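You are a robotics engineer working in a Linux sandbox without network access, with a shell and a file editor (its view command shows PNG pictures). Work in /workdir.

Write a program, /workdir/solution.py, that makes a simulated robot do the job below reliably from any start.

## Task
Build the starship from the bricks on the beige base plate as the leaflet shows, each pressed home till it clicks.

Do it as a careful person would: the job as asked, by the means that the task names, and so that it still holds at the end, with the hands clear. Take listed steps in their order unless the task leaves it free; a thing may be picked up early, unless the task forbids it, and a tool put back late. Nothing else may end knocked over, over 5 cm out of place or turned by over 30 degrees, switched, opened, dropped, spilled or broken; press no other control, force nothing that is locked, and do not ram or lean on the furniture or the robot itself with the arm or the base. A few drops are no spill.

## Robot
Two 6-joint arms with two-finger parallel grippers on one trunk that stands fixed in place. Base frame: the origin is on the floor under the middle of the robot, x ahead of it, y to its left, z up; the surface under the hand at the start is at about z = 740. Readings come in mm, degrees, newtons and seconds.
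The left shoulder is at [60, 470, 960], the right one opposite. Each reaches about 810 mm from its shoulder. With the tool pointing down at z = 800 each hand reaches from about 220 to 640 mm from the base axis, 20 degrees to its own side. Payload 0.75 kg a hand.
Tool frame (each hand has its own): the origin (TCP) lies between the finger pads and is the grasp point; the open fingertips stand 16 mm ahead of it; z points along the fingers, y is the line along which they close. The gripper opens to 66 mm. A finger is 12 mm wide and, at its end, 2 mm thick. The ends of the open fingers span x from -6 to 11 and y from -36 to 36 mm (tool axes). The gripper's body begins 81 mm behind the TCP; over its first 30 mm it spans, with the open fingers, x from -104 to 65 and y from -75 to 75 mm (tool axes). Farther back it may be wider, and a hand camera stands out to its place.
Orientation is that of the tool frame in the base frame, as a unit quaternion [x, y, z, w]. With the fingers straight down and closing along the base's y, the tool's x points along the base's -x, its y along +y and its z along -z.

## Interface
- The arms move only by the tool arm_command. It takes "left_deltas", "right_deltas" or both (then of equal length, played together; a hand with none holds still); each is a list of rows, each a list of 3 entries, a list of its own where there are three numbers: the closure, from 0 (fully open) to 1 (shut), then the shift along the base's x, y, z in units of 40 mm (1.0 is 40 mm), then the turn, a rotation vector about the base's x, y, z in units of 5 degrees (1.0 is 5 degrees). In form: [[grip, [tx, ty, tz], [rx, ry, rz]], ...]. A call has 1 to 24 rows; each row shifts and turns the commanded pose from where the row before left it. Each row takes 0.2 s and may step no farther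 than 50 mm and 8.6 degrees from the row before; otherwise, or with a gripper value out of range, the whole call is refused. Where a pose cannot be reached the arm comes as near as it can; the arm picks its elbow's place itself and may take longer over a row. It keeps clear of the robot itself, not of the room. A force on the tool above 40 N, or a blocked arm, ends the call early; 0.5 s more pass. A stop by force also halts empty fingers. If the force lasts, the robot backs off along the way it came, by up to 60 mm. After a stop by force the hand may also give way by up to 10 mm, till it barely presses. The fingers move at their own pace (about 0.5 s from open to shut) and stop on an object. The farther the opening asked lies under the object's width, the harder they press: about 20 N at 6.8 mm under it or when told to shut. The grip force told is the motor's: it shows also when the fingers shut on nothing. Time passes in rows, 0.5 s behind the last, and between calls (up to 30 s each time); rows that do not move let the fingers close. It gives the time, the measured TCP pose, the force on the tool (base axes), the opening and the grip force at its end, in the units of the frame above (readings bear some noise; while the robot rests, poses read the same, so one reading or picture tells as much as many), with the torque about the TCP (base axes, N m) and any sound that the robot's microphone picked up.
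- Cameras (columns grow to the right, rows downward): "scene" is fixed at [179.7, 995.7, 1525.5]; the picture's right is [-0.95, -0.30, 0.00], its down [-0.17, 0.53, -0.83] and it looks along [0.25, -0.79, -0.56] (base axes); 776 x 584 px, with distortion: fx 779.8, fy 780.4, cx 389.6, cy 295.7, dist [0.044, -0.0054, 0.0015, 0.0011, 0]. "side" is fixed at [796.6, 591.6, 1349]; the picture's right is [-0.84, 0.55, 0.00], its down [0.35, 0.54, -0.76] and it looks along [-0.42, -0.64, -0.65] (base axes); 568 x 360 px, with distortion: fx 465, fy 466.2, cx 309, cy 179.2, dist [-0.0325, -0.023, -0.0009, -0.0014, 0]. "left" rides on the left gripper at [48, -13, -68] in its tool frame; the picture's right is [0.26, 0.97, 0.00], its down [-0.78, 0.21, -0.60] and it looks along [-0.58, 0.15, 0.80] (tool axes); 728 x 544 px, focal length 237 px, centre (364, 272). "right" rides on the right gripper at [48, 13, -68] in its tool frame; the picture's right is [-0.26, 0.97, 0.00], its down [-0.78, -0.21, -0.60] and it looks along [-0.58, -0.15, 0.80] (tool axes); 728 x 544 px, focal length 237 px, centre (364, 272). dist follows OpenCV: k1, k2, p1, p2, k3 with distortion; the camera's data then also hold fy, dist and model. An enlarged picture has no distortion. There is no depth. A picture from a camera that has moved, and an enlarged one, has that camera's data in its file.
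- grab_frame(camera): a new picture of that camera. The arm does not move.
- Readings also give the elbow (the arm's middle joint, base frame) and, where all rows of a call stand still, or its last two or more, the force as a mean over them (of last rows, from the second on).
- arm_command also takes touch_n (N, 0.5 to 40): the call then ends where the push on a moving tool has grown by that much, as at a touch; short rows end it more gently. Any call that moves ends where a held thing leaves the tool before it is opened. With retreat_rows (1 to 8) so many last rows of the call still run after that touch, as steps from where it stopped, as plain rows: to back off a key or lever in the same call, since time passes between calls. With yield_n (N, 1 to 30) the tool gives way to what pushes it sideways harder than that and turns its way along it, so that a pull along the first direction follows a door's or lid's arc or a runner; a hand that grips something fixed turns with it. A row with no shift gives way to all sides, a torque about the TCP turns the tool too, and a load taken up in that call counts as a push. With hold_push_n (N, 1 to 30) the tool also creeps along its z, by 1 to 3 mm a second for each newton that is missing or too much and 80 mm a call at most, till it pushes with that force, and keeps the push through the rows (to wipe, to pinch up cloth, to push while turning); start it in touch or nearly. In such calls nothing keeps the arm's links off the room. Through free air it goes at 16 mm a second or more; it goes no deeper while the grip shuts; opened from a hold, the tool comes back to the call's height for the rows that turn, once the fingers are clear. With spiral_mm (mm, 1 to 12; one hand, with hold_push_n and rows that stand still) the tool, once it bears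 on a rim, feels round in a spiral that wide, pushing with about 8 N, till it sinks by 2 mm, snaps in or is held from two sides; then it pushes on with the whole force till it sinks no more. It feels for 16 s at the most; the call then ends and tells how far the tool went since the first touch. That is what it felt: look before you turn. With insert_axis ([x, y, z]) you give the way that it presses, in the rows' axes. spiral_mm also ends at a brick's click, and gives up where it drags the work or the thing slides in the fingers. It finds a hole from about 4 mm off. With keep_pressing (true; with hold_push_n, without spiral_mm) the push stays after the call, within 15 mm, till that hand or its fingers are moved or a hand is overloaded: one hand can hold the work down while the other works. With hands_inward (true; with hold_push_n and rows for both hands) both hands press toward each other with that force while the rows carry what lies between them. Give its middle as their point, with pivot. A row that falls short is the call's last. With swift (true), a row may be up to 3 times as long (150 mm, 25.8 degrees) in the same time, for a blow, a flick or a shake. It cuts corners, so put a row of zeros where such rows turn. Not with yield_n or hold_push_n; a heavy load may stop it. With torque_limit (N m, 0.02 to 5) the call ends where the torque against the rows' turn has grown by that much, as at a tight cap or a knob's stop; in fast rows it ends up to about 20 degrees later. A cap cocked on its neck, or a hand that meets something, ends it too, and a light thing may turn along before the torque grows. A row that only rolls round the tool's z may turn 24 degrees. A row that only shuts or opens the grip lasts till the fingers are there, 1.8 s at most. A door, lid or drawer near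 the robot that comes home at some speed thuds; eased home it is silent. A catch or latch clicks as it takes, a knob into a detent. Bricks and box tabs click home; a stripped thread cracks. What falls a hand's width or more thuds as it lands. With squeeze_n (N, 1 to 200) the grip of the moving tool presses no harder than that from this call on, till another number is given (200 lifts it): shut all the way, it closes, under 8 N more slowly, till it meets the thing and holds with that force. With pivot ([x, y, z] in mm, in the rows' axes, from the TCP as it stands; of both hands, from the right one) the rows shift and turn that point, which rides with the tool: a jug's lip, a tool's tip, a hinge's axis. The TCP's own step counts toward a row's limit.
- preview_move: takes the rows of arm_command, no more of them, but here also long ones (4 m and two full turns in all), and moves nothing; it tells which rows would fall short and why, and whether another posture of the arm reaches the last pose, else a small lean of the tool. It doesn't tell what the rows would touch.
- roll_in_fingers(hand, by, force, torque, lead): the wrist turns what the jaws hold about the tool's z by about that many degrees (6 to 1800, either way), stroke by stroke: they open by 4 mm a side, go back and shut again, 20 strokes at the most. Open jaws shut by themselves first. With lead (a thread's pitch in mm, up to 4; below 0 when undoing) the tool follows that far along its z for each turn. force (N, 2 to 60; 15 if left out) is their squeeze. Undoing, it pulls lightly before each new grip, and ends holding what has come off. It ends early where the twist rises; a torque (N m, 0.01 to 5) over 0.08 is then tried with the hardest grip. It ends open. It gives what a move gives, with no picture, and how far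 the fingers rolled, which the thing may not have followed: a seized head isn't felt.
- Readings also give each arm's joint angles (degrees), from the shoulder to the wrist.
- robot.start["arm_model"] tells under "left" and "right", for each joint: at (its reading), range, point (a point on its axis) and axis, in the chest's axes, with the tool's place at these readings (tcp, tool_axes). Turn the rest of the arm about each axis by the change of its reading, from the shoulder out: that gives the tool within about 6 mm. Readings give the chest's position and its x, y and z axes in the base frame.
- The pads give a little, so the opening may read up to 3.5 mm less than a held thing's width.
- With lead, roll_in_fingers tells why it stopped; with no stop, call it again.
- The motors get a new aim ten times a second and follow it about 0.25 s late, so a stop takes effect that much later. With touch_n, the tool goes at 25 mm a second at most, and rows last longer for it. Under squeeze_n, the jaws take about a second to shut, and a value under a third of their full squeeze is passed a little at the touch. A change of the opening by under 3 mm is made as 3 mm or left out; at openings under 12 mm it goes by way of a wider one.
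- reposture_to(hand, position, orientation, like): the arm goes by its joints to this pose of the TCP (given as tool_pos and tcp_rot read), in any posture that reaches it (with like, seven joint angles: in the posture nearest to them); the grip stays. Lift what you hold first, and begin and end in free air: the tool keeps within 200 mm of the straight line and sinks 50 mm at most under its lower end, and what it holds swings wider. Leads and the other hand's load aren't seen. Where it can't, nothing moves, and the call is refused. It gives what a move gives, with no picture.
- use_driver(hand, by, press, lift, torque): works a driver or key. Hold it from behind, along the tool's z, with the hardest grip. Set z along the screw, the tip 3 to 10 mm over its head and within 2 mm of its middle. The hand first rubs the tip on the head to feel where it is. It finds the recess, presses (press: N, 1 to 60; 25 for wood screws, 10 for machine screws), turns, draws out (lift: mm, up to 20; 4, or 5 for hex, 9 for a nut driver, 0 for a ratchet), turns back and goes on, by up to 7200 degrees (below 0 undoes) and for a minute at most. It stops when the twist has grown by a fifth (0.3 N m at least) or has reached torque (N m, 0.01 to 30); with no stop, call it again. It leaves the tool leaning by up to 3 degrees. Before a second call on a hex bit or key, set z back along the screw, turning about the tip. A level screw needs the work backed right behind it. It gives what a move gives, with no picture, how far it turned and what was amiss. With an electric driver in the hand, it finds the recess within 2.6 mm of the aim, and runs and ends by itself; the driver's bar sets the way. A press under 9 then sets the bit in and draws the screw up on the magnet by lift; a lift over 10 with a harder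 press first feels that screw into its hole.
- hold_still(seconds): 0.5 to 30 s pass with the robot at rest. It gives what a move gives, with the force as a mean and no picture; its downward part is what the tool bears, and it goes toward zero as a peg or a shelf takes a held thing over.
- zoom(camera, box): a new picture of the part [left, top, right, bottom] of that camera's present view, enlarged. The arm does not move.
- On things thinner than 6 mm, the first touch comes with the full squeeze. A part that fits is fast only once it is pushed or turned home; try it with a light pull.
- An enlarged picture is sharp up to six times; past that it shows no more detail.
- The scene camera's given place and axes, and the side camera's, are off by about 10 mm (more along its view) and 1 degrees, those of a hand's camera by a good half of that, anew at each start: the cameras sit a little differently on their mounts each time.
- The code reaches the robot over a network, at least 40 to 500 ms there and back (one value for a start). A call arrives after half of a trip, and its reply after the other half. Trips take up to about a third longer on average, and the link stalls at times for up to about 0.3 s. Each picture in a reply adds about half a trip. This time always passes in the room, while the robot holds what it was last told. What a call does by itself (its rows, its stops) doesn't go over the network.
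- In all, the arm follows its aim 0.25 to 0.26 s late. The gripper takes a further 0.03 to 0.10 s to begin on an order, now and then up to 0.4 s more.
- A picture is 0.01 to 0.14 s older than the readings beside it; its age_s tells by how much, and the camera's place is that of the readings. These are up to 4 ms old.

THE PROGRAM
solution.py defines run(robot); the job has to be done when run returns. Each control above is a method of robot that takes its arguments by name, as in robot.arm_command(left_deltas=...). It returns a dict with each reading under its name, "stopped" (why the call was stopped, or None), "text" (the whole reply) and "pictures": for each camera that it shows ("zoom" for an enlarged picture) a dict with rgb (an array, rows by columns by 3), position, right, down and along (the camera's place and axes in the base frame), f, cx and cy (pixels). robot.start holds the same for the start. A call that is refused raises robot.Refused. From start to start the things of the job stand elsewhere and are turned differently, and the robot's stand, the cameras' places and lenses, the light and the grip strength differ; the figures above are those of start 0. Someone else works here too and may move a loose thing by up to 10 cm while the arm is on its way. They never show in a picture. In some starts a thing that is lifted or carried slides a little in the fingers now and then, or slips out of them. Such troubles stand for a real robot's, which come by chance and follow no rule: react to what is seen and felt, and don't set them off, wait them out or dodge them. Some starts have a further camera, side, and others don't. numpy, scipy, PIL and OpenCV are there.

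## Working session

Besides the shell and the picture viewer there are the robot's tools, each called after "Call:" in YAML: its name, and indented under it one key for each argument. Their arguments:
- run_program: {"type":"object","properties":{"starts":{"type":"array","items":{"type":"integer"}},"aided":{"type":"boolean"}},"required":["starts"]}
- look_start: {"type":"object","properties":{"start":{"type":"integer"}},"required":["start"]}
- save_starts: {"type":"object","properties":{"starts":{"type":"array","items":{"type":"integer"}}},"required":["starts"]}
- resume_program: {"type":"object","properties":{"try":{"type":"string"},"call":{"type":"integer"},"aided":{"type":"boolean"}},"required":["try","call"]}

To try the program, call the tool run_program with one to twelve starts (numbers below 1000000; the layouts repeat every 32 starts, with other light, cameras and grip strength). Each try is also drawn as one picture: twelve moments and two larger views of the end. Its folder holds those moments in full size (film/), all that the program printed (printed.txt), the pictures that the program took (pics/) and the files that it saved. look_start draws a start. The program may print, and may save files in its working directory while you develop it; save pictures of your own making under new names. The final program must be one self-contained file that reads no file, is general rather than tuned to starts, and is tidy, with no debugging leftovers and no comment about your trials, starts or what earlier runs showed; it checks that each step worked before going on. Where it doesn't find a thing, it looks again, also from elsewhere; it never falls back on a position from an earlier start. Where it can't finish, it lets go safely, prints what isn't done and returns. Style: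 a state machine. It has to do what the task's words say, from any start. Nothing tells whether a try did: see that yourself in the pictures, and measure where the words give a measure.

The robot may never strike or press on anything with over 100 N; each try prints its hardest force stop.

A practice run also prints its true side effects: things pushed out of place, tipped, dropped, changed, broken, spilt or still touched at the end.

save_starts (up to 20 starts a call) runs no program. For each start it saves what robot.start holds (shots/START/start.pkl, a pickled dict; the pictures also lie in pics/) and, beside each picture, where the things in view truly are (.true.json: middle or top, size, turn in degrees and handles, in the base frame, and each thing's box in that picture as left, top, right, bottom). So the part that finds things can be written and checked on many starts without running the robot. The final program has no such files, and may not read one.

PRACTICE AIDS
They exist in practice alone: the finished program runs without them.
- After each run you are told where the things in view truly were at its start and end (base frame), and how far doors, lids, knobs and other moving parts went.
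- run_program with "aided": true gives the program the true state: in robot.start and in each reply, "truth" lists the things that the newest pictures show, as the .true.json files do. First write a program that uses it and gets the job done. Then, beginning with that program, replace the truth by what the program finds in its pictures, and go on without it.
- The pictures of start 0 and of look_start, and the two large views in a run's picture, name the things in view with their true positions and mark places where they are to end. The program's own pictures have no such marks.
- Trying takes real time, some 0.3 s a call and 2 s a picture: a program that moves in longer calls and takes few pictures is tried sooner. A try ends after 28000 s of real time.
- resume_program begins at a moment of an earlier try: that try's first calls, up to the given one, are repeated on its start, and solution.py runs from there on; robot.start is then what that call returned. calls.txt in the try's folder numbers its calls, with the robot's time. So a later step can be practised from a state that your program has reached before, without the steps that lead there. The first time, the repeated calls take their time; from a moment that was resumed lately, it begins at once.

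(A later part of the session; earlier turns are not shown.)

```bash
cd /workdir; cat src/a_base.py src/b_shapes.py src/d_arm.py
```

```text
import functools
import itertools
from collections import Counter
from dataclasses import dataclass, field

import cv2
import numpy as np
from scipy.optimize import least_squares
from scipy.spatial import ConvexHull
from scipy.spatial.transform import Rotation

# ---------------------------------------------------------------------------
# Poses (4 x 4 matrices, mm) and angles (degrees)
# ---------------------------------------------------------------------------

X, Y, Z = np.eye(3)


def unit(v):
    v = np.asarray(v, float)
    return v / np.maximum(np.linalg.norm(v, axis=-1, keepdims=True), 1e-9)


def dot(a, b):
    return (a * b).sum(-1)


def turn(vector):
    """Rotation matrix of a rotation vector in degrees."""
    return cv2.Rodrigues(np.radians(np.asarray(vector, float)))[0]


def turn_of(rotation):
    """Rotation vector, in degrees, of a rotation matrix."""
    return Rotation.from_matrix(rotation).as_rotvec(degrees=True)


def pose(rotation=None, place=(0, 0, 0)):
    result = np.eye(4)
    if rotation is not None:
        result[:3, :3] = rotation
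    result[:3, 3] = place
    return result


def inverse(p):
    return pose(p[:3, :3].T, -p[:3, :3].T @ p[:3, 3])


def apply(p, points):
    return np.asarray(points, float) @ p[:3, :3].T + p[:3, 3]


def nudged(p, step):
    """The pose shifted by step[:3] and turned about its own origin by step[3:], in the outer axes."""
    return pose(turn(step[3:]) @ p[:3, :3], p[:3, 3] + step[:3])


def shifted(p, shift):
    return pose(p[:3, :3], p[:3, 3] + shift)


def difference(a, b):
    """The step that nudges pose b onto pose a."""
    return np.r_[a[:3, 3] - b[:3, 3], turn_of(a[:3, :3] @ b[:3, :3].T)]


def heading_of(v):
    return np.degrees(np.arctan2(v[1], v[0]))


def angle_between(a, b):
    return np.degrees(np.arccos(np.clip(unit(a) @ unit(b), -1, 1)))


def wrap(angle):
    return (angle + 180) % 360 - 180


def turn_onto(a, b):
    """The smallest rotation that takes direction a to direction b."""
    axis = np.cross(a, b)
    if np.linalg.norm(axis) < 1e-9:
        axis = np.cross(a, X if abs(unit(a)[0]) < 0.9 else Y)
    return turn(unit(axis) * angle_between(a, b))


def tool_rotation(heading, tilt=0.0):
    """Fingers down and tilted toward the heading, closing across it."""
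    return turn(Z * heading) @ turn(-Y * tilt) @ np.diag([-1.0, 1.0, -1.0])


# ---------------------------------------------------------------------------
# Shapes: the edges that a camera can see of a brick, the plate or a finger
# ---------------------------------------------------------------------------

PITCH, HEIGHT, STUD_RADIUS, STUD_HEIGHT = 8.0, 9.6, 2.35, 1.7
PLATE_STUDS, PLATE_THICKNESS = 14, 3.2
WALL, LIP, PLAY = 1.55, 3.2, 0.1


class Solid:
    """A convex body with studs on top, and points along its edges."""

    def __init__(self, corners, studs=(), smooth=False, spacing=1.0):
        self.corners = np.array(corners, float)
        self.low, self.high = self.corners.min(0), self.corners.max(0)
        self.studs = np.array(studs, float).reshape(-1, 2)
        self.smooth = smooth
        hull = ConvexHull(self.corners)
        self.planes = np.unique(hull.equations.round(6), axis=0)
        self.rows = []
        for s, (simplex, around) in enumerate(zip(hull.simplices, hull.neighbors)):
            for k, other in enumerate(around):
                first, second = hull.equations[[s, other], :3]
                if other > s and first @ second < 0.97:
                    self.add_line(*self.corners[np.delete(simplex, k)], first, second, spacing)
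        top = self.high[2]
        for x, y in self.studs:
            self.add_circle((x, y, top + STUD_HEIGHT), STUD_RADIUS, Z)
            self.add_circle((x, y, top), STUD_RADIUS, Z, hollow=True)
        self.gather()

    def add_line(self, a, b, first, second, spacing=1.0, detail=False):
        a, b = np.array(a, float), np.array(b, float)
        length = np.linalg.norm(b - a)
        count = max(1, round(length / spacing))
        for t in (np.arange(count) + 0.5) / count:
            self.rows.append([*(a + t * (b - a)), *(b - a) / length, *first, *second, length / count, False, detail])

    def add_circle(self, middle, radius, facing, hollow=False, walled=True, count=12):
        for a in np.arange(count) * 2 * np.pi / count:
            out = np.array([np.cos(a), np.sin(a), 0])
            self.rows.append([*(middle + radius * out), -out[1], out[0], 0, *facing, *(out if walled else facing),
                              2 * np.pi * radius / count, hollow, True])

    def gather(self):
        rows = np.array(self.rows, float)
        self.points, self.tangents, self.first, self.second = (rows[:, k:k + 3] for k in (0, 3, 6, 9))
        self.lengths, self.hollow, self.detail = rows[:, 12], rows[:, 13] > 0, rows[:, 14] > 0

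    def hides(self, eye, points, margin=0.0):
        """Which of the points lie behind this body, seen from the eye (all in its own frame)."""
        normals, offsets = self.planes[:, :3], self.planes[:, 3] - margin
        at_point, at_eye = points @ normals.T + offsets + 0.05, normals @ eye + offsets + 0.05
        crossing = at_point / np.where(np.abs(at_point - at_eye) < 1e-9, 1e-9, at_point - at_eye)
        enter = np.where(at_point > at_eye, crossing, 0).max(1).clip(min=0)
        leave = np.where(at_point <= at_eye, crossing, 1).min(1).clip(max=1)
        return enter < leave

    def faces_met(self, eye, rays):
        """The normal of the face that each ray from the eye meets first."""
        normals, rates = self.planes[:, :3], rays @ self.planes[:, :3].T
        entries = -(normals @ eye + self.planes[:, 3]) / np.minimum(rates, -1e-9)
        return normals[np.where(rates < 0, entries, -np.inf).argmax(1)]

    def contains(self, point, margin=0.0):
        return (self.planes[:, :3] @ point + self.planes[:, 3]).max() < margin

    def studs_hide(self, eye, points):
        """Which of the points lie behind one of the studs."""
        hidden = np.zeros(len(points), bool)
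        if not 0 < len(self.studs) <= 12:
            return hidden
        rays = eye - points
        rise = np.where(np.abs(rays[:, 2]) < 1e-6, 1e-6, rays[:, 2])
        for height in (0.5, 1.1, STUD_HEIGHT - 0.05):
            t = (self.high[2] + height - points[:, 2]) / rise
            spots = points[:, None, :2] + (t[:, None] * rays[:, :2])[:, None] - self.studs
            hidden |= (t > 0) & ((spots ** 2).sum(2).min(1) < (STUD_RADIUS - 0.1) ** 2)
        return hidden

    def edges(self, eye):
        """Points, tangents, weights and 'is a detail' of the edges that face the eye (in the body's frame)."""
        rays = unit(eye - self.points)
        a, b = (self.first * rays).sum(1), (self.second * rays).sum(1)
        seen = np.where(self.hollow, np.minimum(a, b) > 0.15, np.maximum(a, b) > 0.03)
        seen[seen] = ~(self.hides(eye, self.points[seen]) | self.studs_hide(eye, self.points[seen]))
        far_rim_of_stud = self.detail & (b < 0) & (a > 0.3)
        weights = self.lengths * np.linalg.norm(np.cross(self.tangents, rays), axis=1)
        weights *= np.where(far_rim_of_stud, 0.4, 1.0)
        found = self.points[seen], self.tangents[seen], weights[seen], self.detail[seen]
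        reach = np.linalg.norm(eye[:2])
        if not self.smooth or reach < 2 * self.high[0]:
            return found
        angles = np.arctan2(eye[1], eye[0]) + np.array([-1, 1]) * np.arccos(self.high[0] / reach)
        flanks = np.array([[self.high[0] * np.cos(t), self.high[0] * np.sin(t), z]
                           for t in angles for z in np.linspace(self.low[2] + 0.6, self.high[2] - 0.6, 8)])
        extra = flanks, np.tile(Z, (16, 1)), np.full(16, 1.2 * reach / np.linalg.norm(eye)), np.zeros(16, bool)
        return tuple(np.concatenate(pair) for pair in zip(found, extra))


def box_corners(low, high):
    return np.array(list(itertools.product(*zip(low, high))), float)


def stud_grid(along, across):
    return [((i - (along - 1) / 2) * PITCH, (j - (across - 1) / 2) * PITCH)
            for i in range(along) for j in range(across)]


def complete(shape):
    """Adds the hull around a solid and its studs, and a sparse set of points on its edges."""
    top = shape.high[2] + STUD_HEIGHT
    caps = [(x + STUD_RADIUS * np.cos(a), y + STUD_RADIUS * np.sin(a), top)
            for x, y in shape.studs for a in np.arange(8) * np.pi / 4]
    hull = ConvexHull(np.vstack([shape.corners, caps]))
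    shape.extremes, shape.outer = hull.points[hull.vertices], np.unique(hull.equations.round(6), axis=0)
    shape.outline = np.vstack([shape.extremes, shape.points[~shape.detail]])
    return shape


def brick_shape(name, length, form):
    """A brick two studs wide. Its origin is the middle of its body; a slope falls toward +x."""
    x, y, z = length * PITCH / 2 - PLAY, PITCH - PLAY, HEIGHT / 2
    studs = stud_grid(length, 2)
    if form == "round":
        ring = np.arange(40) * np.pi / 20
        corners = [(y * np.cos(a), y * np.sin(a), h) for a in ring for h in (-z, z)]
    elif form == "slope":
        profile = [(-x, -z), (x, -z), (x, LIP - z), (PITCH - x - PLAY, z), (-x, z)]
        corners, studs = [(u, v, w) for u, w in profile for v in (-y, y)], studs[:2]
    else:
        corners = box_corners((-x, -y, -z), (x, y, z))
    shape = Solid(corners, studs, smooth=form == "round")
    if form == "round":
        shape.add_circle((0, 0, -z), y - WALL, -Z, walled=False, count=32)
    else:
        inner = np.array([(1, 1), (-1, 1), (-1, -1), (1, -1)]) * (x - WALL, y - WALL)
        for a, b in zip(inner, np.roll(inner, 1, axis=0)):
            shape.add_line((*a, -z), (*b, -z), -Z, -Z, detail=True)
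    for (u, _), radius in itertools.product(stud_grid(length - 1, 1), (3.25, STUD_RADIUS)):
        shape.add_circle((u, 0, -z), radius, -Z, walled=False)
    shape.gather()
    shape.name, shape.form, shape.length = name, form, length
    shape.symmetry = 1 if form == "slope" else 4 if length == 2 else 2
    shape.middle = X * (1.0 - length) * (form == "slope")
    shape.mass_centre = shape.middle + Z * (0.5 if form == "slope" else 1.7)
    return complete(shape)


SHAPES = {name: brick_shape(name, length, form) for name, length, form in (
    ("2x2", 2, "box"), ("2x3", 3, "box"), ("2x4", 4, "box"), ("2x6", 6, "box"),
    ("2x2 slope", 2, "slope"), ("2x3 slope", 3, "slope"), ("round", 2, "round"))}
PLATE_HALF = PLATE_STUDS * PITCH / 2 - PLAY
PLATE = complete(Solid(box_corners((-PLATE_HALF, -PLATE_HALF, -PLATE_THICKNESS), (PLATE_HALF, PLATE_HALF, 0)),
                       stud_grid(PLATE_STUDS, PLATE_STUDS)))

# ---------------------------------------------------------------------------
# The arms
# ---------------------------------------------------------------------------

FULL_OPENING = 66.0
TIP = 16.0                  # the fingers end this far ahead of the TCP
TIP_X = (-2.17, 7.82)       # and span this part of the tool's x
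TIPS = np.array([sum(TIP_X) / 2, 0, TIP])
MAX_STRETCH = 590.0         # from shoulder to wrist
STIFFNESS = np.array([1.6, 4.6, 4.0, 0.6, 1.5, 0.5])        # of each joint, N m a degree
JITTER = np.array([0.09, 0.17, 0.22, 0.13, 0.22, 0.2])      # degrees by which a joint that moves misses
DRIFT = np.array([0.03, 0.02, 0.1, 0.07, 0.15, 0.1])        # and by which one that should stand moves


def finger_corners(opening, side, length=38.0):
    """The wedge at the end of one finger, in the tool frame: four corners at the tip, then four farther back."""
    return np.array([(x, side * (opening / 2 + y), TIP - back)
                     for back in (0.0, length)
                     for x in (TIP_X[0] - 0.358 * back, TIP_X[1] + 0.195 * back)
                     for y in (0.099 * back, 1.61 + 0.45 * back)])


def finger_outline(opening, side):
    """A finger with those of its edges that the hand camera sees."""
    corners = finger_corners(opening, side)
    finger = Solid(corners)
    finger.rows = []
    for a, b, part in ((0, 2, 1.0), (2, 3, 1.0), (0, 4, 1.0), (3, 7, 1.0), (2, 6, 0.6)):
        finger.add_line(corners[a], corners[a] + part * (corners[b] - corners[a]), X, X)
    finger.gather()
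    return finger


def hand_points():
    """Points on the underside of the shut hand, in the tool frame, and which way each moves as it opens."""
    rows = []
    for side, back in itertools.product((-1, 1), (0, 2, 4, 6.5, 9, 12, 16, 21, 27, 34, 42, 52, 65, 80)):
        corners = finger_corners(0.0, side, back)[4:]
        rows += [(*point, side) for point in np.linspace(corners[:2], corners[2:], 5).reshape(-1, 3)]
    body = itertools.product(np.linspace(-104, 65, 7), np.linspace(-75, 75, 7), [-81])
    camera = itertools.product([66], np.linspace(-38, 38, 7), [-55])
    spur = itertools.product([-135], np.linspace(-30, 30, 5), [-100, -140])
    rows += [(*point, 0) for point in (*body, *camera, *spur)]
    return np.array(rows)[:, :3], np.array(rows)[:, 3]


HAND, HAND_OPENS = hand_points()


def excess(value, free, limit):
    """A cost that is 0 up to 'free', grows to 1 at the limit, and is endless beyond it."""
    share = np.maximum((value - free) / (limit - free), 0)
    return np.where(share > 1, np.inf, share ** 2)


class Dropped(Exception):
    """The fingers have lost what they held."""


class Chain:
    """The kinematics of one arm."""
    MOVING = [0, 1, 3, 4, 5, 6]

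    def __init__(self, start, side):
        model, chest = start["arm_model"][side], pose(np.transpose(start["chest axes"]), start["chest position"])
        self.rest, self.range = (np.array(model[key])[self.MOVING] for key in ("at", "range"))
        self.points = apply(chest, model["point"])[self.MOVING]
        self.axes = unit(np.array(model["axis"])[self.MOVING] @ chest[:3, :3].T)
        self.home = chest @ pose(Rotation.from_matrix(np.transpose(model["tool_axes"])).as_matrix(), model["tcp"])
        self.shoulder = self.points[1]
        self.wrist = apply(inverse(self.home), self.points[4])
        self.upper, self.fore = np.linalg.norm(self.points[[2, 4]] - self.points[[1, 2]], axis=1)
        self.home_bends = self.bends(self.home)[0]
        self.senses = np.sign([self.bends(self.tool(self.rest + step))[0] - self.home_bends for step in np.eye(6)]).diagonal()

    def forward(self, joints):
        """The tool's pose, and its step (mm, degrees) for a degree of each joint."""
        moved, axes, points = np.eye(4), [], []
        for axis, point, angle in zip(self.axes, self.points, joints - self.rest):
            axes.append(moved[:3, :3] @ axis)
            points.append(apply(moved, point))
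            rotation = turn(axis * angle)
            moved = moved @ pose(rotation, point - rotation @ point)
        tool = moved @ self.home
        return tool, np.c_[np.radians(np.cross(axes, tool[:3, 3] - points)), axes].T

    def tool(self, joints):
        return self.forward(joints)[0]

    def solve(self, target, seed=None):
        """Joint angles for a pose of the tool."""
        joints = self.joints_of(self.bends(target)[0]) if seed is None else np.array(seed, float)
< truncated lines 341-354 >
...oses of the tool: the six angles of the arm's posture, and the distance from shoulder to wrist."""
        reach = tools[..., :3, :3] @ self.wrist + tools[..., :3, 3] - self.shoulder
        stretch, out, left = np.linalg.norm(reach, axis=-1), unit(reach), unit(np.cross(Z, reach))
        at_shoulder, at_wrist = (np.arccos(((a * a + stretch ** 2 - b * b) / (2 * a * stretch)).clip(-1, 0.99))
                                 for a, b in ((self.upper, self.fore), (self.fore, self.upper)))
        forearm = np.cos(at_wrist)[..., None] * out - np.sin(at_wrist)[..., None] * np.cross(out, left)
        hinge = unit(np.cross(forearm, tools[..., :3, 2]))
        angles = (np.arctan2(out[..., 1], out[..., 0]), np.arcsin(out[..., 2]) + at_shoulder, at_shoulder + at_wrist,
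                  np.arctan2(dot(hinge, np.cross(forearm, left)), dot(hinge, left)),
                  np.arccos(dot(forearm, tools[..., :3, 2]).clip(-1, 1)),
                  np.arctan2(dot(hinge, tools[..., :3, 0]), dot(hinge, tools[..., :3, 1])))
        return np.degrees(np.stack(angles, -1)), stretch

    def strain(self, tools):
        """For poses of the tool: how awkward each is for the arm; endless where it is out of reach."""
        angles, stretch = self.bends(tools)
        twist, bend, roll = np.abs(np.moveaxis(angles[..., 3:], -1, 0))
        beyond = (np.abs(self.joints_of(angles) - self.range.mean(1)) - np.ptp(self.range, axis=1) / 2).max(-1)
        return (2.5 * excess(stretch, 550, MAX_STRETCH) + 4 * excess(-stretch, -330, -190) + 4 * excess(beyond, -20, -6)
                + 4 * excess(twist, 25, 105) + 4 * excess(-bend, -35, -15) + 3 * excess(roll, 30, 150))

    def bearing(self, point):
        return heading_of(point[:2] - self.shoulder[:2])


class Slack:
    """How far each joint trails its aim: a sag, and a band of friction to either side of it."""
    PRIOR = np.array([[0, -1.1, -0.6, 0, 0, 0], [0.1, 0.85, 0.35, 0.15, 0.2, 0.15]]).T

    def __init__(self):
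        self.state = self.PRIOR.copy()
        self.spread = np.array([np.diag([s * s, 0.1 * s * s]) for s in self.state[:, 1]])

    def lead(self, directions):
        return self.state[:, 0] + self.state[:, 1] * directions

    def learn(self, directions, trail, travel):
        """Takes in how far the joints trail after they were asked to go in these directions."""
        self.spread[:, 0, 0] += self.PRIOR[:, 1] ** 2 * min(0.002 + 0.003 * travel, 0.2)
        for k in np.flatnonzero(directions):
            row = np.array([1.0, directions[k]])
            gain = self.spread[k] @ row / (row @ self.spread[k] @ row + JITTER[k] ** 2)
            self.state[k] += gain * np.clip(trail[k] - row @ self.state[k], -0.7, 0.7)
            self.spread[k] -= np.outer(gain, row @ self.spread[k])
        self.state[:, 1] = self.state[:, 1].clip(0.3 * self.PRIOR[:, 1], 2 * self.PRIOR[:, 1])


def camera_pose(data):
    axes = np.transpose([data["right"], data["down"], data["along"]])
    return pose(Rotation.from_matrix(axes).as_matrix(), data["position"])


class Arm:
    """One arm with its hand and camera. Poses are true ones: the readings, corrected by the calibration."""

    def __init__(self, robot, side, sounds):
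        self.robot, self.side, self.sounds = robot, side, sounds
        self.sign = 1 if side == "left" else -1
        self.chain, self.slack = Chain(robot.start, side), Slack()
        self.offsets, self.grip, self.loaded = np.zeros(6), 0.0, False
        self.note(robot.start)
        self.aim = self.joints.copy()
        lens = robot.start["pictures"][side]
        self.told_mount = inverse(self.chain.tool(self.joints)) @ camera_pose(lens)
        self.mount = self.told_mount.copy()
        self.lens = Picture(lens["rgb"], lens["f"], (lens["cx"], lens["cy"]), None)

    def note(self, reply):
        """Takes over the readings of a reply."""
        self.reply = reply
        joints = np.array(self.reading("joint angles"))[Chain.MOVING]
        tool, rates = self.chain.forward(joints)
        told = pose(Rotation.from_quat(self.reading("tcp_rot")).as_matrix(), self.reading("tool_pos"))
        self.joints = joints + np.linalg.solve(rates.T @ rates + np.eye(6), rates.T @ difference(told, tool))
        self.opening = self.reading("grip_width")
        self.sounds.update({sound: str(reply.get("heard")).count(sound) for sound in ("click", "pop")})

    def reading(self, name):
        return self.reply[f"{self.side}_{name}"]

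    @property
    def tool(self):
        return self.chain.tool(self.joints + self.offsets)

    def joints_for(self, target, seed=None):
        return self.chain.solve(target, None if seed is None else seed + self.offsets) - self.offsets

    def set_opening(self, opening):
        self.grip = float(np.clip(1 - opening / FULL_OPENING, 0, 1))

    def send(self, steps, **options):
        """Plays steps (mm, degrees) as rows. Tells whether all of them ran."""
        rows = [[self.grip, (step[:3] / 40).tolist(), (step[3:] / 5).tolist()] for step in np.array(steps, float)]
        for first in range(0, len(rows), 24):
            self.note(self.robot.arm_command(**{f"{self.side}_deltas": rows[first:first + 24]}, **options))
            if self.reply["stopped"]:
                self.aim = self.joints + self.slack.lead(0)
            if self.loaded and self.opening < 5:
                self.loaded = False
                raise Dropped
            if self.reply["stopped"]:
                return False
        return True

    def play(self, aims, pause=0, **options):
        """Leads the joints' aims through these angles, one row each."""
        tools = [self.chain.tool(aim) for aim in (self.aim, *aims)]
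        steps = []
        for a, b in zip(tools, tools[1:]):
            step = difference(b, a)
            count = int(max(np.linalg.norm(step[:3]) / 48, np.linalg.norm(step[3:]) / 8.4)) + 1
            steps += [step / count] * count
        self.aim = aims[-1]
        return self.send(steps + [np.zeros(6)] * pause, **options)

    def follow(self, path, learn=True, pause=2, **options):
        """Takes the joints along a path, with each aim leading by its joint's slack."""
        start = self.joints
        directions = np.sign(np.diff([start, *path], axis=0).round(2))
        done = self.play(path + self.slack.lead(directions), pause, **options)
        if done and learn:
            self.slack.learn(directions[-1], self.aim - self.joints, np.abs(self.joints - start)[1:5].sum())
        return done

    def glide(self, target, **options):
        return self.glide_through([target], **options)

    def glide_through(self, targets, stride=20.0, **options):
        """Goes straight from one target to the next."""
        path = [self.joints]
        for start, target in zip([self.tool, *targets], targets):
            step = difference(target, start)
            count = int(max(np.linalg.norm(step[:3]) / stride, np.linalg.norm(step[3:]) / 6)) + 1
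            for k in range(1, count + 1):
                path.append(self.joints_for(nudged(start, step * k / count), path[-1]))
        return self.follow(np.array(path[1:]), **options)

    def travel(self, target, ceiling, load=(), clearance=20.0):
        """Goes to the target up and over what lies between; ceiling gives the height of that at some places."""
        start, last = self.tool, self.joints_for(target)
        step = difference(target, start)
        count = int(max(np.linalg.norm(step[:3]) / (28 if self.loaded else 40), np.abs(last - self.joints).max() / 7)) + 2
        points, path = np.vstack([HAND, *load]), []
        heights = np.linspace(*(apply(end, TIPS)[2] for end in (start, target)), count + 1)
        for joints, height in zip(np.linspace(self.joints, last, count + 1), heights):
            tool = self.chain.tool(joints + self.offsets)
            at = apply(tool, points)
            lift = max(height - apply(tool, TIPS)[2], (ceiling(at) + clearance - at[:, 2]).max())
            path.append(self.joints_for(shifted(tool, Z * lift), joints))
        return self.follow(np.array([path[0], *path, path[-1], last]))

    def rates_at(self, point):
        """The step of a point of the tool (given in the tool frame) for a degree of each joint."""
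        tool, rates = self.chain.forward(self.joints + self.offsets)
        rates[:3] += np.radians(np.cross(rates[3:].T, tool[:3, :3] @ point)).T
        return rates

    def miss(self, target, point):
        """The step that is left for that point to the target."""
        return difference(target @ pose(None, point), self.tool @ pose(None, point))

    def trim(self, target, point, tolerances, **options):
        """One small correction, by those joints whose move gains more than their jitter costs."""
        rates, error = self.rates_at(point) / np.c_[tolerances], self.miss(target, point) / tolerances
        best = np.inf, None
        for chosen in itertools.product((False, True), repeat=6):
            used = rates * chosen
            change = np.linalg.solve(used.T @ used + 0.05 * np.eye(6), used.T @ error)
            cost = np.square(error - used @ change).sum() + np.square(rates * np.where(chosen, JITTER, DRIFT)).sum()
            if any(chosen) and cost < best[0]:
                best = cost, change
        return self.follow(np.array([self.joints + best[1]]), pause=1, **options)

    def settle(self, target, point, tolerances, rounds=8, **options):
        """Corrects the pose till the point is within the tolerances (mm and degrees, base axes)."""
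        for _ in range(rounds):
            if np.linalg.norm(self.miss(target, point) / tolerances) < 1:
                return True
            if not self.trim(target, point, tolerances, **options):
                break
        return np.linalg.norm(self.miss(target, point) / tolerances) < 1

    def loading(self, force, point):
        """By how much the aims have to lead for a point of the tool to bear down with that force (N)."""
        return -force * np.degrees(self.rates_at(point)[2]) / 1000 / STIFFNESS

    def push(self, force, point, rows=1, pause=2):
        """Bears down with the point on what it touches."""
        aim = self.joints + self.slack.lead(0) + self.loading(force, point)
        return self.play(np.linspace(self.aim, aim, rows + 1)[1:], pause)

    def slide(self, point, shift):
        """Moves a point that rests on something a few mm sideways. The shoulder's turn and the wrist do that in
        short steps, while friction holds the weight of the arm; after each step the point is set down again."""
        change, down = np.zeros(6), np.sign(self.loading(1, point)) * (0, 1, 0, 0, 0, 0)
        change[[0, 4]] = np.linalg.solve(self.rates_at(point)[:2, [0, 4]], shift[:2])
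        count, aims = int(np.linalg.norm(shift) / 1.8) + 1, []
        for share in np.arange(1, count + 1) / count:
            aim = self.joints + share * change + self.slack.lead(np.sign(change))
            aims += [aim - 0.25 * down] * 3 + [aim + down * self.slack.state[:, 1] + self.loading(1.5, point)] * 2
        return self.play(np.array(aims), 1)

    def wiggle(self, point, swing, rest=(0, 0, 0)):
        """Turns to and fro about the point by a rotation vector, and ends turned by another."""
        start, aims = self.chain.tool(self.aim) @ pose(None, point), [self.aim]
        for share in (0.6, 1, 0, -1, -0.6, 0.2, 0, 0):
            step = np.r_[0, 0, 0, share * swing + rest]
            aims.append(self.chain.solve(nudged(start, step) @ pose(None, -point), aims[-1]))
        return self.play(np.array(aims[1:]))

    def swing(self, target):
        """Goes to the target by the joints, through free air."""
        joints = self.joints_for(target)
        aim = joints + self.slack.lead(np.sign(joints - self.joints))
        self.slack.learn(np.zeros(6), None, np.abs(joints - self.joints)[1:5].sum())
        tool = self.chain.tool(aim)
        try:
            self.note(self.robot.reposture_to(
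                hand=self.side, position=tool[:3, 3].tolist(),
                orientation=Rotation.from_matrix(tool[:3, :3]).as_quat().tolist(), like=np.insert(aim, 2, 0.0).tolist()))
            self.aim = aim
        except self.robot.Refused:
            self.glide(target)

    def move_fingers(self, opening, **options):
        self.set_opening(opening)
        return self.send([np.zeros(6)] * 2, **options)

    def look(self, points):
        """An enlarged picture of the part of the hand camera's view that holds the points."""
        self.lens.camera = self.tool @ self.mount
        size = self.lens.size
        pixels = self.lens.project(points).clip(0, size)
        part = np.clip((np.ptp(pixels, axis=0) / size).max(), 1 / 6, 1)
        corner = np.clip((pixels.min(0) + pixels.max(0) - part * size) / 2, 0, size * (1 - part))
        return self.zoom([*corner, *(corner + part * size)])

    def zoom(self, box):
        reply = self.robot.zoom(camera=self.side, box=[int(b) for b in box])
        data = reply["pictures"]["zoom"]
        self.note({**self.reply, "heard": None, **reply})
        picture = Picture(brightened(data["rgb"]), data["f"], (data["cx"] - 0.5, data["cy"] - 0.5), self.tool @ self.mount)
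        return picture.without([apply(self.tool, finger_corners(self.opening, side, 65.0)) for side in (-1, 1)], 0.5)

    def fingers(self, margin=0.5):
        """The fingers, as things that block the view."""
        return [(Solid(finger_corners(self.opening, side, 45.0), spacing=99), self.tool, margin) for side in (-1, 1)]

    def calibrate_camera(self):
        """Finds the camera's true place on the hand from a picture of the fingers. Tells whether it did."""
        self.move_fingers(48.0)
        picture = self.look(apply(self.tool, box_corners((-15, -42, -8), (25, 42, 30))))
        picture = Picture(picture.rgb, picture.focal, picture.centre, self.told_mount)
        parts = [(finger_outline(self.opening, side), np.eye(4)) for side in (-1, 1)]
        points, tangents, weights, _, _ = visible_edges(picture, parts, np.eye(4))
        near_tip = points[:, 2] > 0
        maps, guesses = EdgeMaps(picture, 5, 150), []
        middle, sight = np.array([3.0, 0, 10]), unit([3.0, 0, 10] - picture.eye)
        for depth in np.arange(-21, 22, 3.0):
            score, shift = maps.best_shift(points[near_tip] + depth * sight, tangents[near_tip], weights[near_tip])
            sideways = picture.camera[:3, :2] @ shift / picture.scale_at(middle + depth * sight)
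            guesses.append((score, pose(None, depth * sight + sideways)))
        guesses.sort(key=lambda guess: -guess[0])
        fit = max((fit_pose(picture, parts, guess, [8] * 3 + [0.6] * 3, [2.5, 2, 1.5, 1, 0.7, 0.5, 0.4],
                            prior=np.eye(4)) for _, guess in guesses[:4]), key=lambda fit: fit.score)
        if fit.share > 0.7:
            self.mount = inverse(fit.pose) @ self.told_mount
        return fit.share > 0.7
```

```bash
cd /workdir; cat src/f_chart.py
```

```text
# ---------------------------------------------------------------------------
# The table seen from above
# ---------------------------------------------------------------------------

RIM_WIDTH = 6.0


class Chart:
    """A map of the table, put together from pictures; columns run along x and rows along y."""
    LOW, HIGH, SCALE = np.array([190, -680]), np.array([790, 680]), 1.5

    def __init__(self):
        size = np.int32((self.HIGH - self.LOW) * self.SCALE)[::-1]
        self.rgb = np.zeros((*size, 3), np.float32)
        self.inside, self.edges, self.corners = np.zeros((3, *size), np.float32)

    @classmethod
    def pixel(cls, points):
        return (np.asarray(points)[..., :2] - cls.LOW) * cls.SCALE

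    @classmethod
    def place(cls, pixels):
        return np.asarray(pixels) / cls.SCALE + cls.LOW

    def filled(self, points, margin=0.0):
        """The mask of the outline around some points."""
        mask, outline = np.zeros(self.inside.shape, np.uint8), cv2.convexHull(np.int32(self.pixel(points)))
        cv2.polylines(cv2.fillConvexPoly(mask, outline, 1), [outline], True, 1, int(2 * margin * self.SCALE) + 1)
        return mask > 0

    def add(self, picture, middle):
        """Takes in the colours around a place, how much edge there is, and how much of it turns corners."""
        low, high = (np.clip((middle[:2] + k * np.array([150, 230])) // 2 * 2, self.LOW, self.HIGH) for k in (-1, 1))
        flat = from_above(picture, low, high, BOARD_Z, self.SCALE)
        column, row = np.int32(self.pixel(low))
        part = np.s_[row:row + flat.size[1], column:column + flat.size[0]]
        inside = cv2.distanceTransform(np.pad(flat.free, 1), cv2.DIST_L2, 3)[1:-1, 1:-1]
        gx, gy = flat.slopes()
        xx, xy, yy = (gx * gx).sum(2), (gx * gy).sum(2), (gy * gy).sum(2)
        weight = (inside > 3) * belief(np.sqrt(np.maximum(xx + yy - 6, 0)) / 1.5) / np.maximum(xx + yy, 1e-6)
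        xx, xy, yy = (cv2.GaussianBlur(np.float32(v * weight), (0, 0), 5 * self.SCALE) for v in (xx, xy, yy))
        better = inside > self.inside[part]
        self.rgb[part][better], self.edges[part][better] = flat.rgb[better], (xx + yy)[better]
        self.inside[part] = np.maximum(self.inside[part], inside)
        self.corners[part] = np.maximum(self.corners[part], (xx + yy) / 2 - np.hypot((xx - yy) / 2, xy))

    def board(self):
        """The pose and half sizes of the green board; None if it isn't there."""
        green = np.uint8(is_green(cv2.GaussianBlur(self.rgb, (0, 0), 1.0)))
        outlines = cv2.findContours(cv2.morphologyEx(green, cv2.MORPH_OPEN, disc(9)), cv2.RETR_EXTERNAL,
                                    cv2.CHAIN_APPROX_NONE)[0]
        if not outlines:
            return None
        outline = np.float32(self.place(max(outlines, key=cv2.contourArea)[:, 0]))
        middle, sides, angle = cv2.minAreaRect(outline)

        def misfits(values):
            local = (outline - values[:2]) @ turn(Z * values[2])[:2, :2]
            return (np.abs(local) - values[3:]).max(1)

        values = least_squares(misfits, [*middle, angle, *np.divide(sides, 2) - 1], loss="cauchy").x
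        quarters = round(values[2] / 90)
        return (pose(turn(Z * (values[2] - 90 * quarters)), (*values[:2], BOARD_Z)),
                np.roll(values[3:], quarters) + RIM_WIDTH + 0.5)

    def clutter(self, board_corners):
        """The mask of all that is large and neither the board nor bare table."""
        board, seen = self.filled(board_corners, 6), self.inside > 0
        smooth = cv2.GaussianBlur(self.rgb, (0, 0), 2.0)
        brightness = smooth.sum(2) + 1
        hue = smooth / brightness[..., None]
        around = self.filled(board_corners, 45) & ~board & seen
        bare = ((np.abs(hue - np.median(hue[around], axis=0)).max(2) < 0.045) & (self.edges < 0.15)
                & (brightness > 0.45 * np.median(brightness[around])))
        other = np.uint8(~bare & ~board)[::3, ::3]
        for operation, size in ((cv2.MORPH_CLOSE, 5), (cv2.MORPH_OPEN, 27), (cv2.MORPH_CLOSE, 27), (cv2.MORPH_DILATE, 9)):
            other = cv2.morphologyEx(other, operation, disc(size))
        _, labels, stats, _ = cv2.connectedComponentsWithStats(other)
        large = other & (stats[:, cv2.CC_STAT_AREA] > 2500)[labels]
        return (cv2.resize(large, board.shape[::-1], interpolation=cv2.INTER_NEAREST) > 0) & ~board

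    def spots(self, ignored, least):
        """The places where something small seems to lie, the clearest first."""
        response = cv2.GaussianBlur(np.minimum(self.corners, 0.25) * ~ignored, (0, 0), 6.5 * self.SCALE)
        rows, columns = np.nonzero((response == cv2.dilate(response, disc(15 * self.SCALE))) & (response > least))
        order = np.argsort(-response[rows, columns])
        return [self.place((columns[k], rows[k])) for k in order]


class Relief:
    """The heights of what stands around a place, to tell where there is room for the hand."""
    RADIUS = 170
    MARGINS, PENALTIES = (0.0, 1.4, 3.4), (30.0, 5.0, 1.5)

    def __init__(self, ground, middle, solids):
        half = int(self.RADIUS * Chart.SCALE)
        column, row = np.int32(Chart.pixel(middle))
        self.corner = np.array([column - half, row - half])
        shift = np.float32([[1, 0, -self.corner[0]], [0, 1, -self.corner[1]]])
        self.heights = cv2.warpAffine(ground, shift, (2 * half, 2 * half), flags=cv2.INTER_NEAREST,
                                      borderMode=cv2.BORDER_REPLICATE)
        for shape, where in solids:
            self.raise_by(shape, where)
        self.widened = [cv2.dilate(self.heights, disc(2 * margin * Chart.SCALE + 1)) for margin in self.MARGINS]

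    def raise_by(self, shape, where):
        pixels = Chart.pixel(apply(where, shape.extremes)) - self.corner
        low, high = (np.int32(v).clip(0, len(self.heights)) for v in (pixels.min(0), pixels.max(0) + 2))
        if (high <= low).any():
            return
        grid = Chart.place(np.dstack(np.meshgrid(*map(np.arange, low, high))) + self.corner)
        normals = shape.outer[:, :3] @ where[:3, :3].T
        beside = grid @ normals[:, :2].T + shape.outer[:, 3] - normals @ where[:3, 3]
        upward = normals[:, 2] > 0.05
        top = (-beside[..., upward] / normals[upward, 2]).min(2)
        within = (beside + top[..., None] * normals[:, 2]).max(2) < 0.2
        part = self.heights[low[1]:high[1], low[0]:high[0]]
        part[within] = np.maximum(part, top)[within]

    def gaps(self, points, heights):
        pixels = np.int32(Chart.pixel(points) - self.corner + 0.5).clip(0, len(heights) - 1)
        return points[..., 2] - heights[pixels[..., 1], pixels[..., 0]]

    def costs(self, tools, openings):
        """For each pose of the tool, how badly the hand fits in; below 20 it touches nothing."""
        local = HAND + np.reshape(openings, (-1, 1, 1)) / 2 * HAND_OPENS[:, None] * Y
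        points = local @ tools[:, :3, :3].transpose(0, 2, 1) + tools[:, None, :3, 3]
        needed = np.where(HAND[:, 2] > -30, 0.9, 8.0)
        return sum(penalty * (needed - self.gaps(points, heights)).max(1).clip(0, 1.5)
                   for penalty, heights in zip(self.PENALTIES, self.widened))

    def drop(self, points):
        """How far a body with these points would sink till it rests."""
        return self.gaps(points, cv2.erode(self.heights, disc(7))).min()


# ---------------------------------------------------------------------------
# The starship, and what is known of the table
# ---------------------------------------------------------------------------


@dataclass(eq=False)
class Part:
    step: int
    colour: str
    shape: Solid
    cell: np.ndarray        # its pose on the plate

    def __str__(self):
        return f"the {self.colour} {self.shape.name} of step {self.step}"


def leaflet_part(step, colour, name, column, row, level, across=False):
    """A part by its first column and row of studs. The nose points toward higher columns."""
    shape = SHAPES[name]
    studs = np.array((2, shape.length) if across else (shape.length, 2))
    middle = (np.array([column, row]) + studs / 2 - PLATE_STUDS / 2) * PITCH
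    return Part(step, colour, shape, pose(turn(Z * 90 * across), (*middle, (level - 0.5) * HEIGHT)))


LEAFLET = [leaflet_part(*entry) for entry in (
    (2, "dark grey", "2x4", 2, 6, 1), (2, "dark grey", "2x4", 6, 6, 1),
    (3, "white", "2x3 slope", 10, 6, 1),
    (4, "white", "2x4", 2, 1, 1), (4, "white", "2x4", 2, 11, 1),
    (5, "red", "2x2 slope", 6, 1, 1), (5, "red", "2x2 slope", 6, 11, 1),
    (6, "grey", "2x6", 4, 1, 2, True), (6, "grey", "2x6", 4, 7, 2, True),
    (7, "white", "2x3", 6, 6, 2), (7, "black", "2x2", 2, 6, 2),
    (8, "white", "2x2 slope", 9, 6, 2),
    (9, "black", "round", 2, 1, 2), (9, "black", "round", 2, 11, 2),
    (10, "red", "2x4", 3, 6, 3),
    (11, "blue", "2x2 slope", 7, 6, 3),
    (12, "red", "2x2 slope", 4, 1, 3), (12, "red", "2x2 slope", 4, 11, 3),
    (13, "white", "2x3 slope", 3, 6, 4),
)]


@dataclass(eq=False)
class Brick:
    """A loose brick."""
    colour: str
    shape: Solid
    pose: np.ndarray
    share: float = 1.0
    moves: int = 0                                  # how often it has been put down
    failed: list = field(default_factory=list)      # tool poses at which a grip on it has failed


def same_kind(a, b):
    return a.shape is b.shape and a.colour == b.colour


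def fit_brick(picture, brick, guess, blockers):
    """A known brick's pose near a guess. Dark bricks look a little too small, and so too far away."""
    fit = fit_pose(picture, [(brick.shape, np.eye(4))], guess, [3] * 3 + [4] * 3, [2, 1.2, 0.8, 0.5, 0.4, 0.3], blockers)
    shrink = {"black": 0.03, "dark grey": 0.022}.get(brick.colour, 0.0) / picture.scale_at(guess[:3, 3])
    fit.pose = shifted(fit.pose, shrink * (picture.eye - fit.pose[:3, 3]))
    return fit


def colour_misfits(picture, shape, where):
    """For each colour of the set, how unlike it the brick at this pose looks (3 is wholly unlike). Its sides may
    lie in shade and the lamp's glare may whiten most of its top, so the darker parts of the top count."""
    body, scale = [apply(where, shape.corners)], picture.scale_at(where[:3, 3])
    inside = picture.covered(body, -0.7 * scale) & (picture.free > 0)
    around = picture.rgb[picture.covered(body, 22 * scale) & ~picture.covered(body, 6 * scale) & (picture.free > 0)]
    rays = picture.ray(np.argwhere(inside)[:, ::-1]) @ where[:3, :3]
    on_top = shape.faces_met(apply(inverse(where), picture.eye), rays) @ where[2, :3] > 0.6
    if min(on_top.sum(), len(around)) < 20:
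        return {part.colour: 3.0 for part in LEAFLET}
    inner = picture.rgb[inside].clip(1)
    board, (r, g, b) = is_green(around), inner.T
    paper = 1.85 * np.median(around[board, 1]) if board.mean() > 0.4 else np.percentile(around[~board, 1], 60)
    light = np.percentile(g[on_top], 50 if where[2, 2] < -0.6 else 10) / max(paper, 1)
    red = np.clip((np.percentile(r / g, 85) - 1.6) * 3, 0, 3) * (np.median(r) > 45)
    blue = np.clip((np.percentile(b / r, 70) - 1.1) * 4, 0, 1)
    ground = 8 * ((is_green(inner) | (b < 0.8 * g) & (r < 1.6 * g)) & (g > 0.45 * paper))[on_top].mean()

    def outside(low, high):
        return ground + red + min(4 * max(low - light, light - high, 0), 1.5)

    return {"red": ground + 3 - red, "white": outside(0.72, 9) + blue, "grey": outside(0.15, 0.85),
            "dark grey": outside(0, 0.6), "black": outside(0, 0.42), "blue": outside(0.35, 9) + 1 - blue}


class Scene:
    """The board, the plate with what is built on it, and the loose bricks."""

    def __init__(self):
        self.plate, self.built, self.bricks = None, [], []
        self.ground = np.full_like(Chart().inside, BOARD_Z)
        self.board = self.board_corners = self.rim = self.clutter = None

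    def take_over(self, chart):
        """Takes the board and the large things around it from a chart. Tells whether the board is there."""
        found = chart.board()
        if found is None:
            return False
        board, half = found
        corners = apply(board, box_corners((*-half, 0), (*half, 0))[::2])
        self.board, self.clutter, self.board_corners = chart.filled(corners), chart.clutter(corners), corners
        self.rim = cv2.morphologyEx(np.uint8(self.board), cv2.MORPH_GRADIENT, disc(3)) > 0
        rows, columns = np.indices(self.board.shape)
        depth = (Chart.place(np.dstack([columns, rows])) - board[:2, 3]) @ board[:2, 0]
        standing = self.clutter & (depth > -half[0])
        rise = 1.45 * cv2.distanceTransform(np.uint8(standing), cv2.DIST_L2, 3) / Chart.SCALE
        rise = np.minimum(rise, np.where(depth > half[0] + 30, 300, 80))
        self.ground = np.float32(np.where(self.board, BOARD_Z, TABLE_Z + rise))
        return True

    def parts(self, *more):
        """The plate and what is built, as solids with their poses on the plate."""
        return [(PLATE, np.eye(4))] + [(part.shape, part.cell) for part in (*self.built, *more)]

    def blockers(self):
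        """What is built, as things that block the view."""
        return [(part.shape, self.plate @ part.cell, 0.3) for part in self.built]

    def solids(self, without=None):
        """All bricks, built or loose, with their poses in the base frame."""
        return ([(part.shape, levelled(self.plate) @ part.cell) for part in self.built]
                + [(brick.shape, brick.pose) for brick in self.bricks if brick is not without])

    def relief(self, middle, without=None):
        return Relief(self.ground, middle, [(PLATE, levelled(self.plate))] + self.solids(without))

    def ceiling(self, points):
        """The height above which a hand passes over everything at these places."""
        tallest = max([apply(where, shape.extremes)[:, 2].max() for shape, where in self.solids()] + [BOARD_Z + 25])
        return np.maximum(sample(self.ground, Chart.pixel(points)), tallest)

    def on_ground(self, place):
        """About where the middle of a brick is that lies at this place."""
        return np.r_[place[:2], np.clip(sample(self.ground, Chart.pixel([place[:2]]))[0], TABLE_Z, BOARD_Z) + 5.5]

    def taken(self):
        """The mask of the chart that the plate and the bricks cover."""
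        chart = Chart()
        return np.any([chart.filled(apply(where, shape.corners))
                       for shape, where in [(PLATE, self.plate)] + self.solids()], axis=0)

    def explains(self, spot):
        """Whether a known brick lies at this spot."""
        return any(brick.shape.contains(apply(inverse(brick.pose), np.r_[spot[:2], brick.pose[2, 3]]), 5.0)
                   for brick in self.bricks)

    def surplus(self, kind):
        """How many more bricks of a kind are on record than are still to be built."""
        needed = sum(same_kind(kind, part) for part in LEAFLET if part not in self.built)
        return sum(same_kind(kind, brick) for brick in self.bricks) - needed

    def missing(self):
        return list(dict.fromkeys(part.shape for part in LEAFLET if self.surplus(part) < 0))

    def on_plate(self, brick):
        return np.abs(apply(inverse(self.plate) @ brick.pose, brick.shape.corners)[:, :2]).max(1).min() < PLATE_HALF - 5

    def neighbours(self, brick):
        return [other for other in self.bricks if other is not brick
                and np.linalg.norm(other.pose[:3, 3] - brick.pose[:3, 3]) < other.shape.high[0] + brick.shape.high[0] + 25]

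    def away_from_neighbour(self, part):
        """The direction on the plate away from the built part that a part abuts; zero if there is none."""
        own = apply(part.cell, part.shape.corners)
        for other in self.built:
            corners = apply(other.cell, other.shape.corners)
            gaps = np.maximum(own.min(0) - corners.max(0), corners.min(0) - own.max(0))
            if gaps[:2].max() < 1 and np.sort(gaps)[1] < -1 and gaps[2] < -1:
                return (gaps > 0) * np.sign(part.cell[:3, 3] - other.cell[:3, 3])
        return np.zeros(3)

    def strays(self, picture):
        """The spots where something lies on the plate that isn't built there."""
        view = picture.overhead(self.plate, 60, 2.0)
        bare = view.covered([apply(self.plate, PLATE.corners)], -4) & (view.free > 0)
        bare &= ~view.covered([apply(self.plate @ where, shape.extremes) for shape, where in self.parts()[1:]], 3)
        smooth = cv2.GaussianBlur(view.rgb, (0, 0), 3.0)
        brightness = smooth.sum(2) + 1
        hue = smooth / brightness[..., None]
        odd = ((np.abs(hue - np.median(hue[bare], axis=0)).max(2) > 0.04) | (brightness < 0.45 * np.median(brightness[bare])))
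        middles = cv2.connectedComponentsWithStats(cv2.morphologyEx(np.uint8(odd & bare), cv2.MORPH_OPEN, disc(11)))[3]
        return [view.on_level(middle, self.plate[2, 3] + 6) for middle in middles[1:]]

    def free_spots(self):
        """Places where a brick can be put down, and how much level room (mm) there is around each."""
        free = np.uint8(~(self.taken() | self.clutter | self.rim))
        room = cv2.distanceTransform(free, cv2.DIST_L2, 3)[::18, ::18] / Chart.SCALE
        rows, columns = np.nonzero(room > 20)
        places = np.c_[Chart.place(18 * np.c_[columns, rows]), self.ground[18 * rows, 18 * columns]]
        return places, room[rows, columns]

    def identify(self, picture, spot, reach, known=None, leaning=()):
        """The brick that the picture shows within reach of a spot, or None. 'known' is the one expected there;
        'leaning' are the shapes that are worth a search in all attitudes."""
        matcher = Matcher(picture, spot, reach, self.solids(known))
        if known is not None:
            matcher.refine(known.shape, known.pose, (3.0, 1.8, 1.2, 0.8, 0.5, 0.4))
        shape, fit = matcher.search(leaning)
        misfits = colour_misfits(matcher.fine, shape, fit.pose)
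        kind = max(LEAFLET, key=lambda part: matcher.fits[part.shape].score - 8 * misfits[part.colour])
        fit, colour = matcher.fits[kind.shape], kind.colour
        if fit.share < 0.58 or fit.weakest < 0.35 or misfits[colour] > 2.5 or not (fit.sure or kind.shape in leaning):
            return None
        if part_in_view(picture, kind.shape, fit.pose, matcher.others) < 0.4:
            return None
        if known is not None and known.shape is kind.shape and colour == "white":
            colour = known.colour
        return Brick(colour, kind.shape, fit.pose, fit.share)

    def rested(self, brick, eye):
        """The brick's pose, laid flat if it nearly is, and moved along the line of sight till it rests."""
        rotation, place = brick.pose[:3, :3], brick.pose[:3, 3]
        down = rotation @ nearest_down(brick.shape, -rotation[2])
        if angle_between(down, -Z) < 10:
            rotation = turn_onto(down, -Z) @ rotation
        drop = self.relief(place).drop(apply(pose(rotation, place), brick.shape.outline))
        sight = place - eye
        return pose(rotation, place - sight * drop / sight[2] * (abs(drop) < 0.03 * np.linalg.norm(sight) + 1))

    def fallen(self, brick):
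        """The pose in which a brick that is let go just above a level surface comes to rest."""
        rotation, place = brick.pose[:3, :3], brick.pose[:3, 3]
        rotation = turn_onto(rotation @ nearest_down(brick.shape, roll_out(brick.shape, -rotation[2])), -Z) @ rotation
        return pose(rotation, place - Z * self.relief(place).drop(apply(pose(rotation, place), brick.shape.outline)))
```

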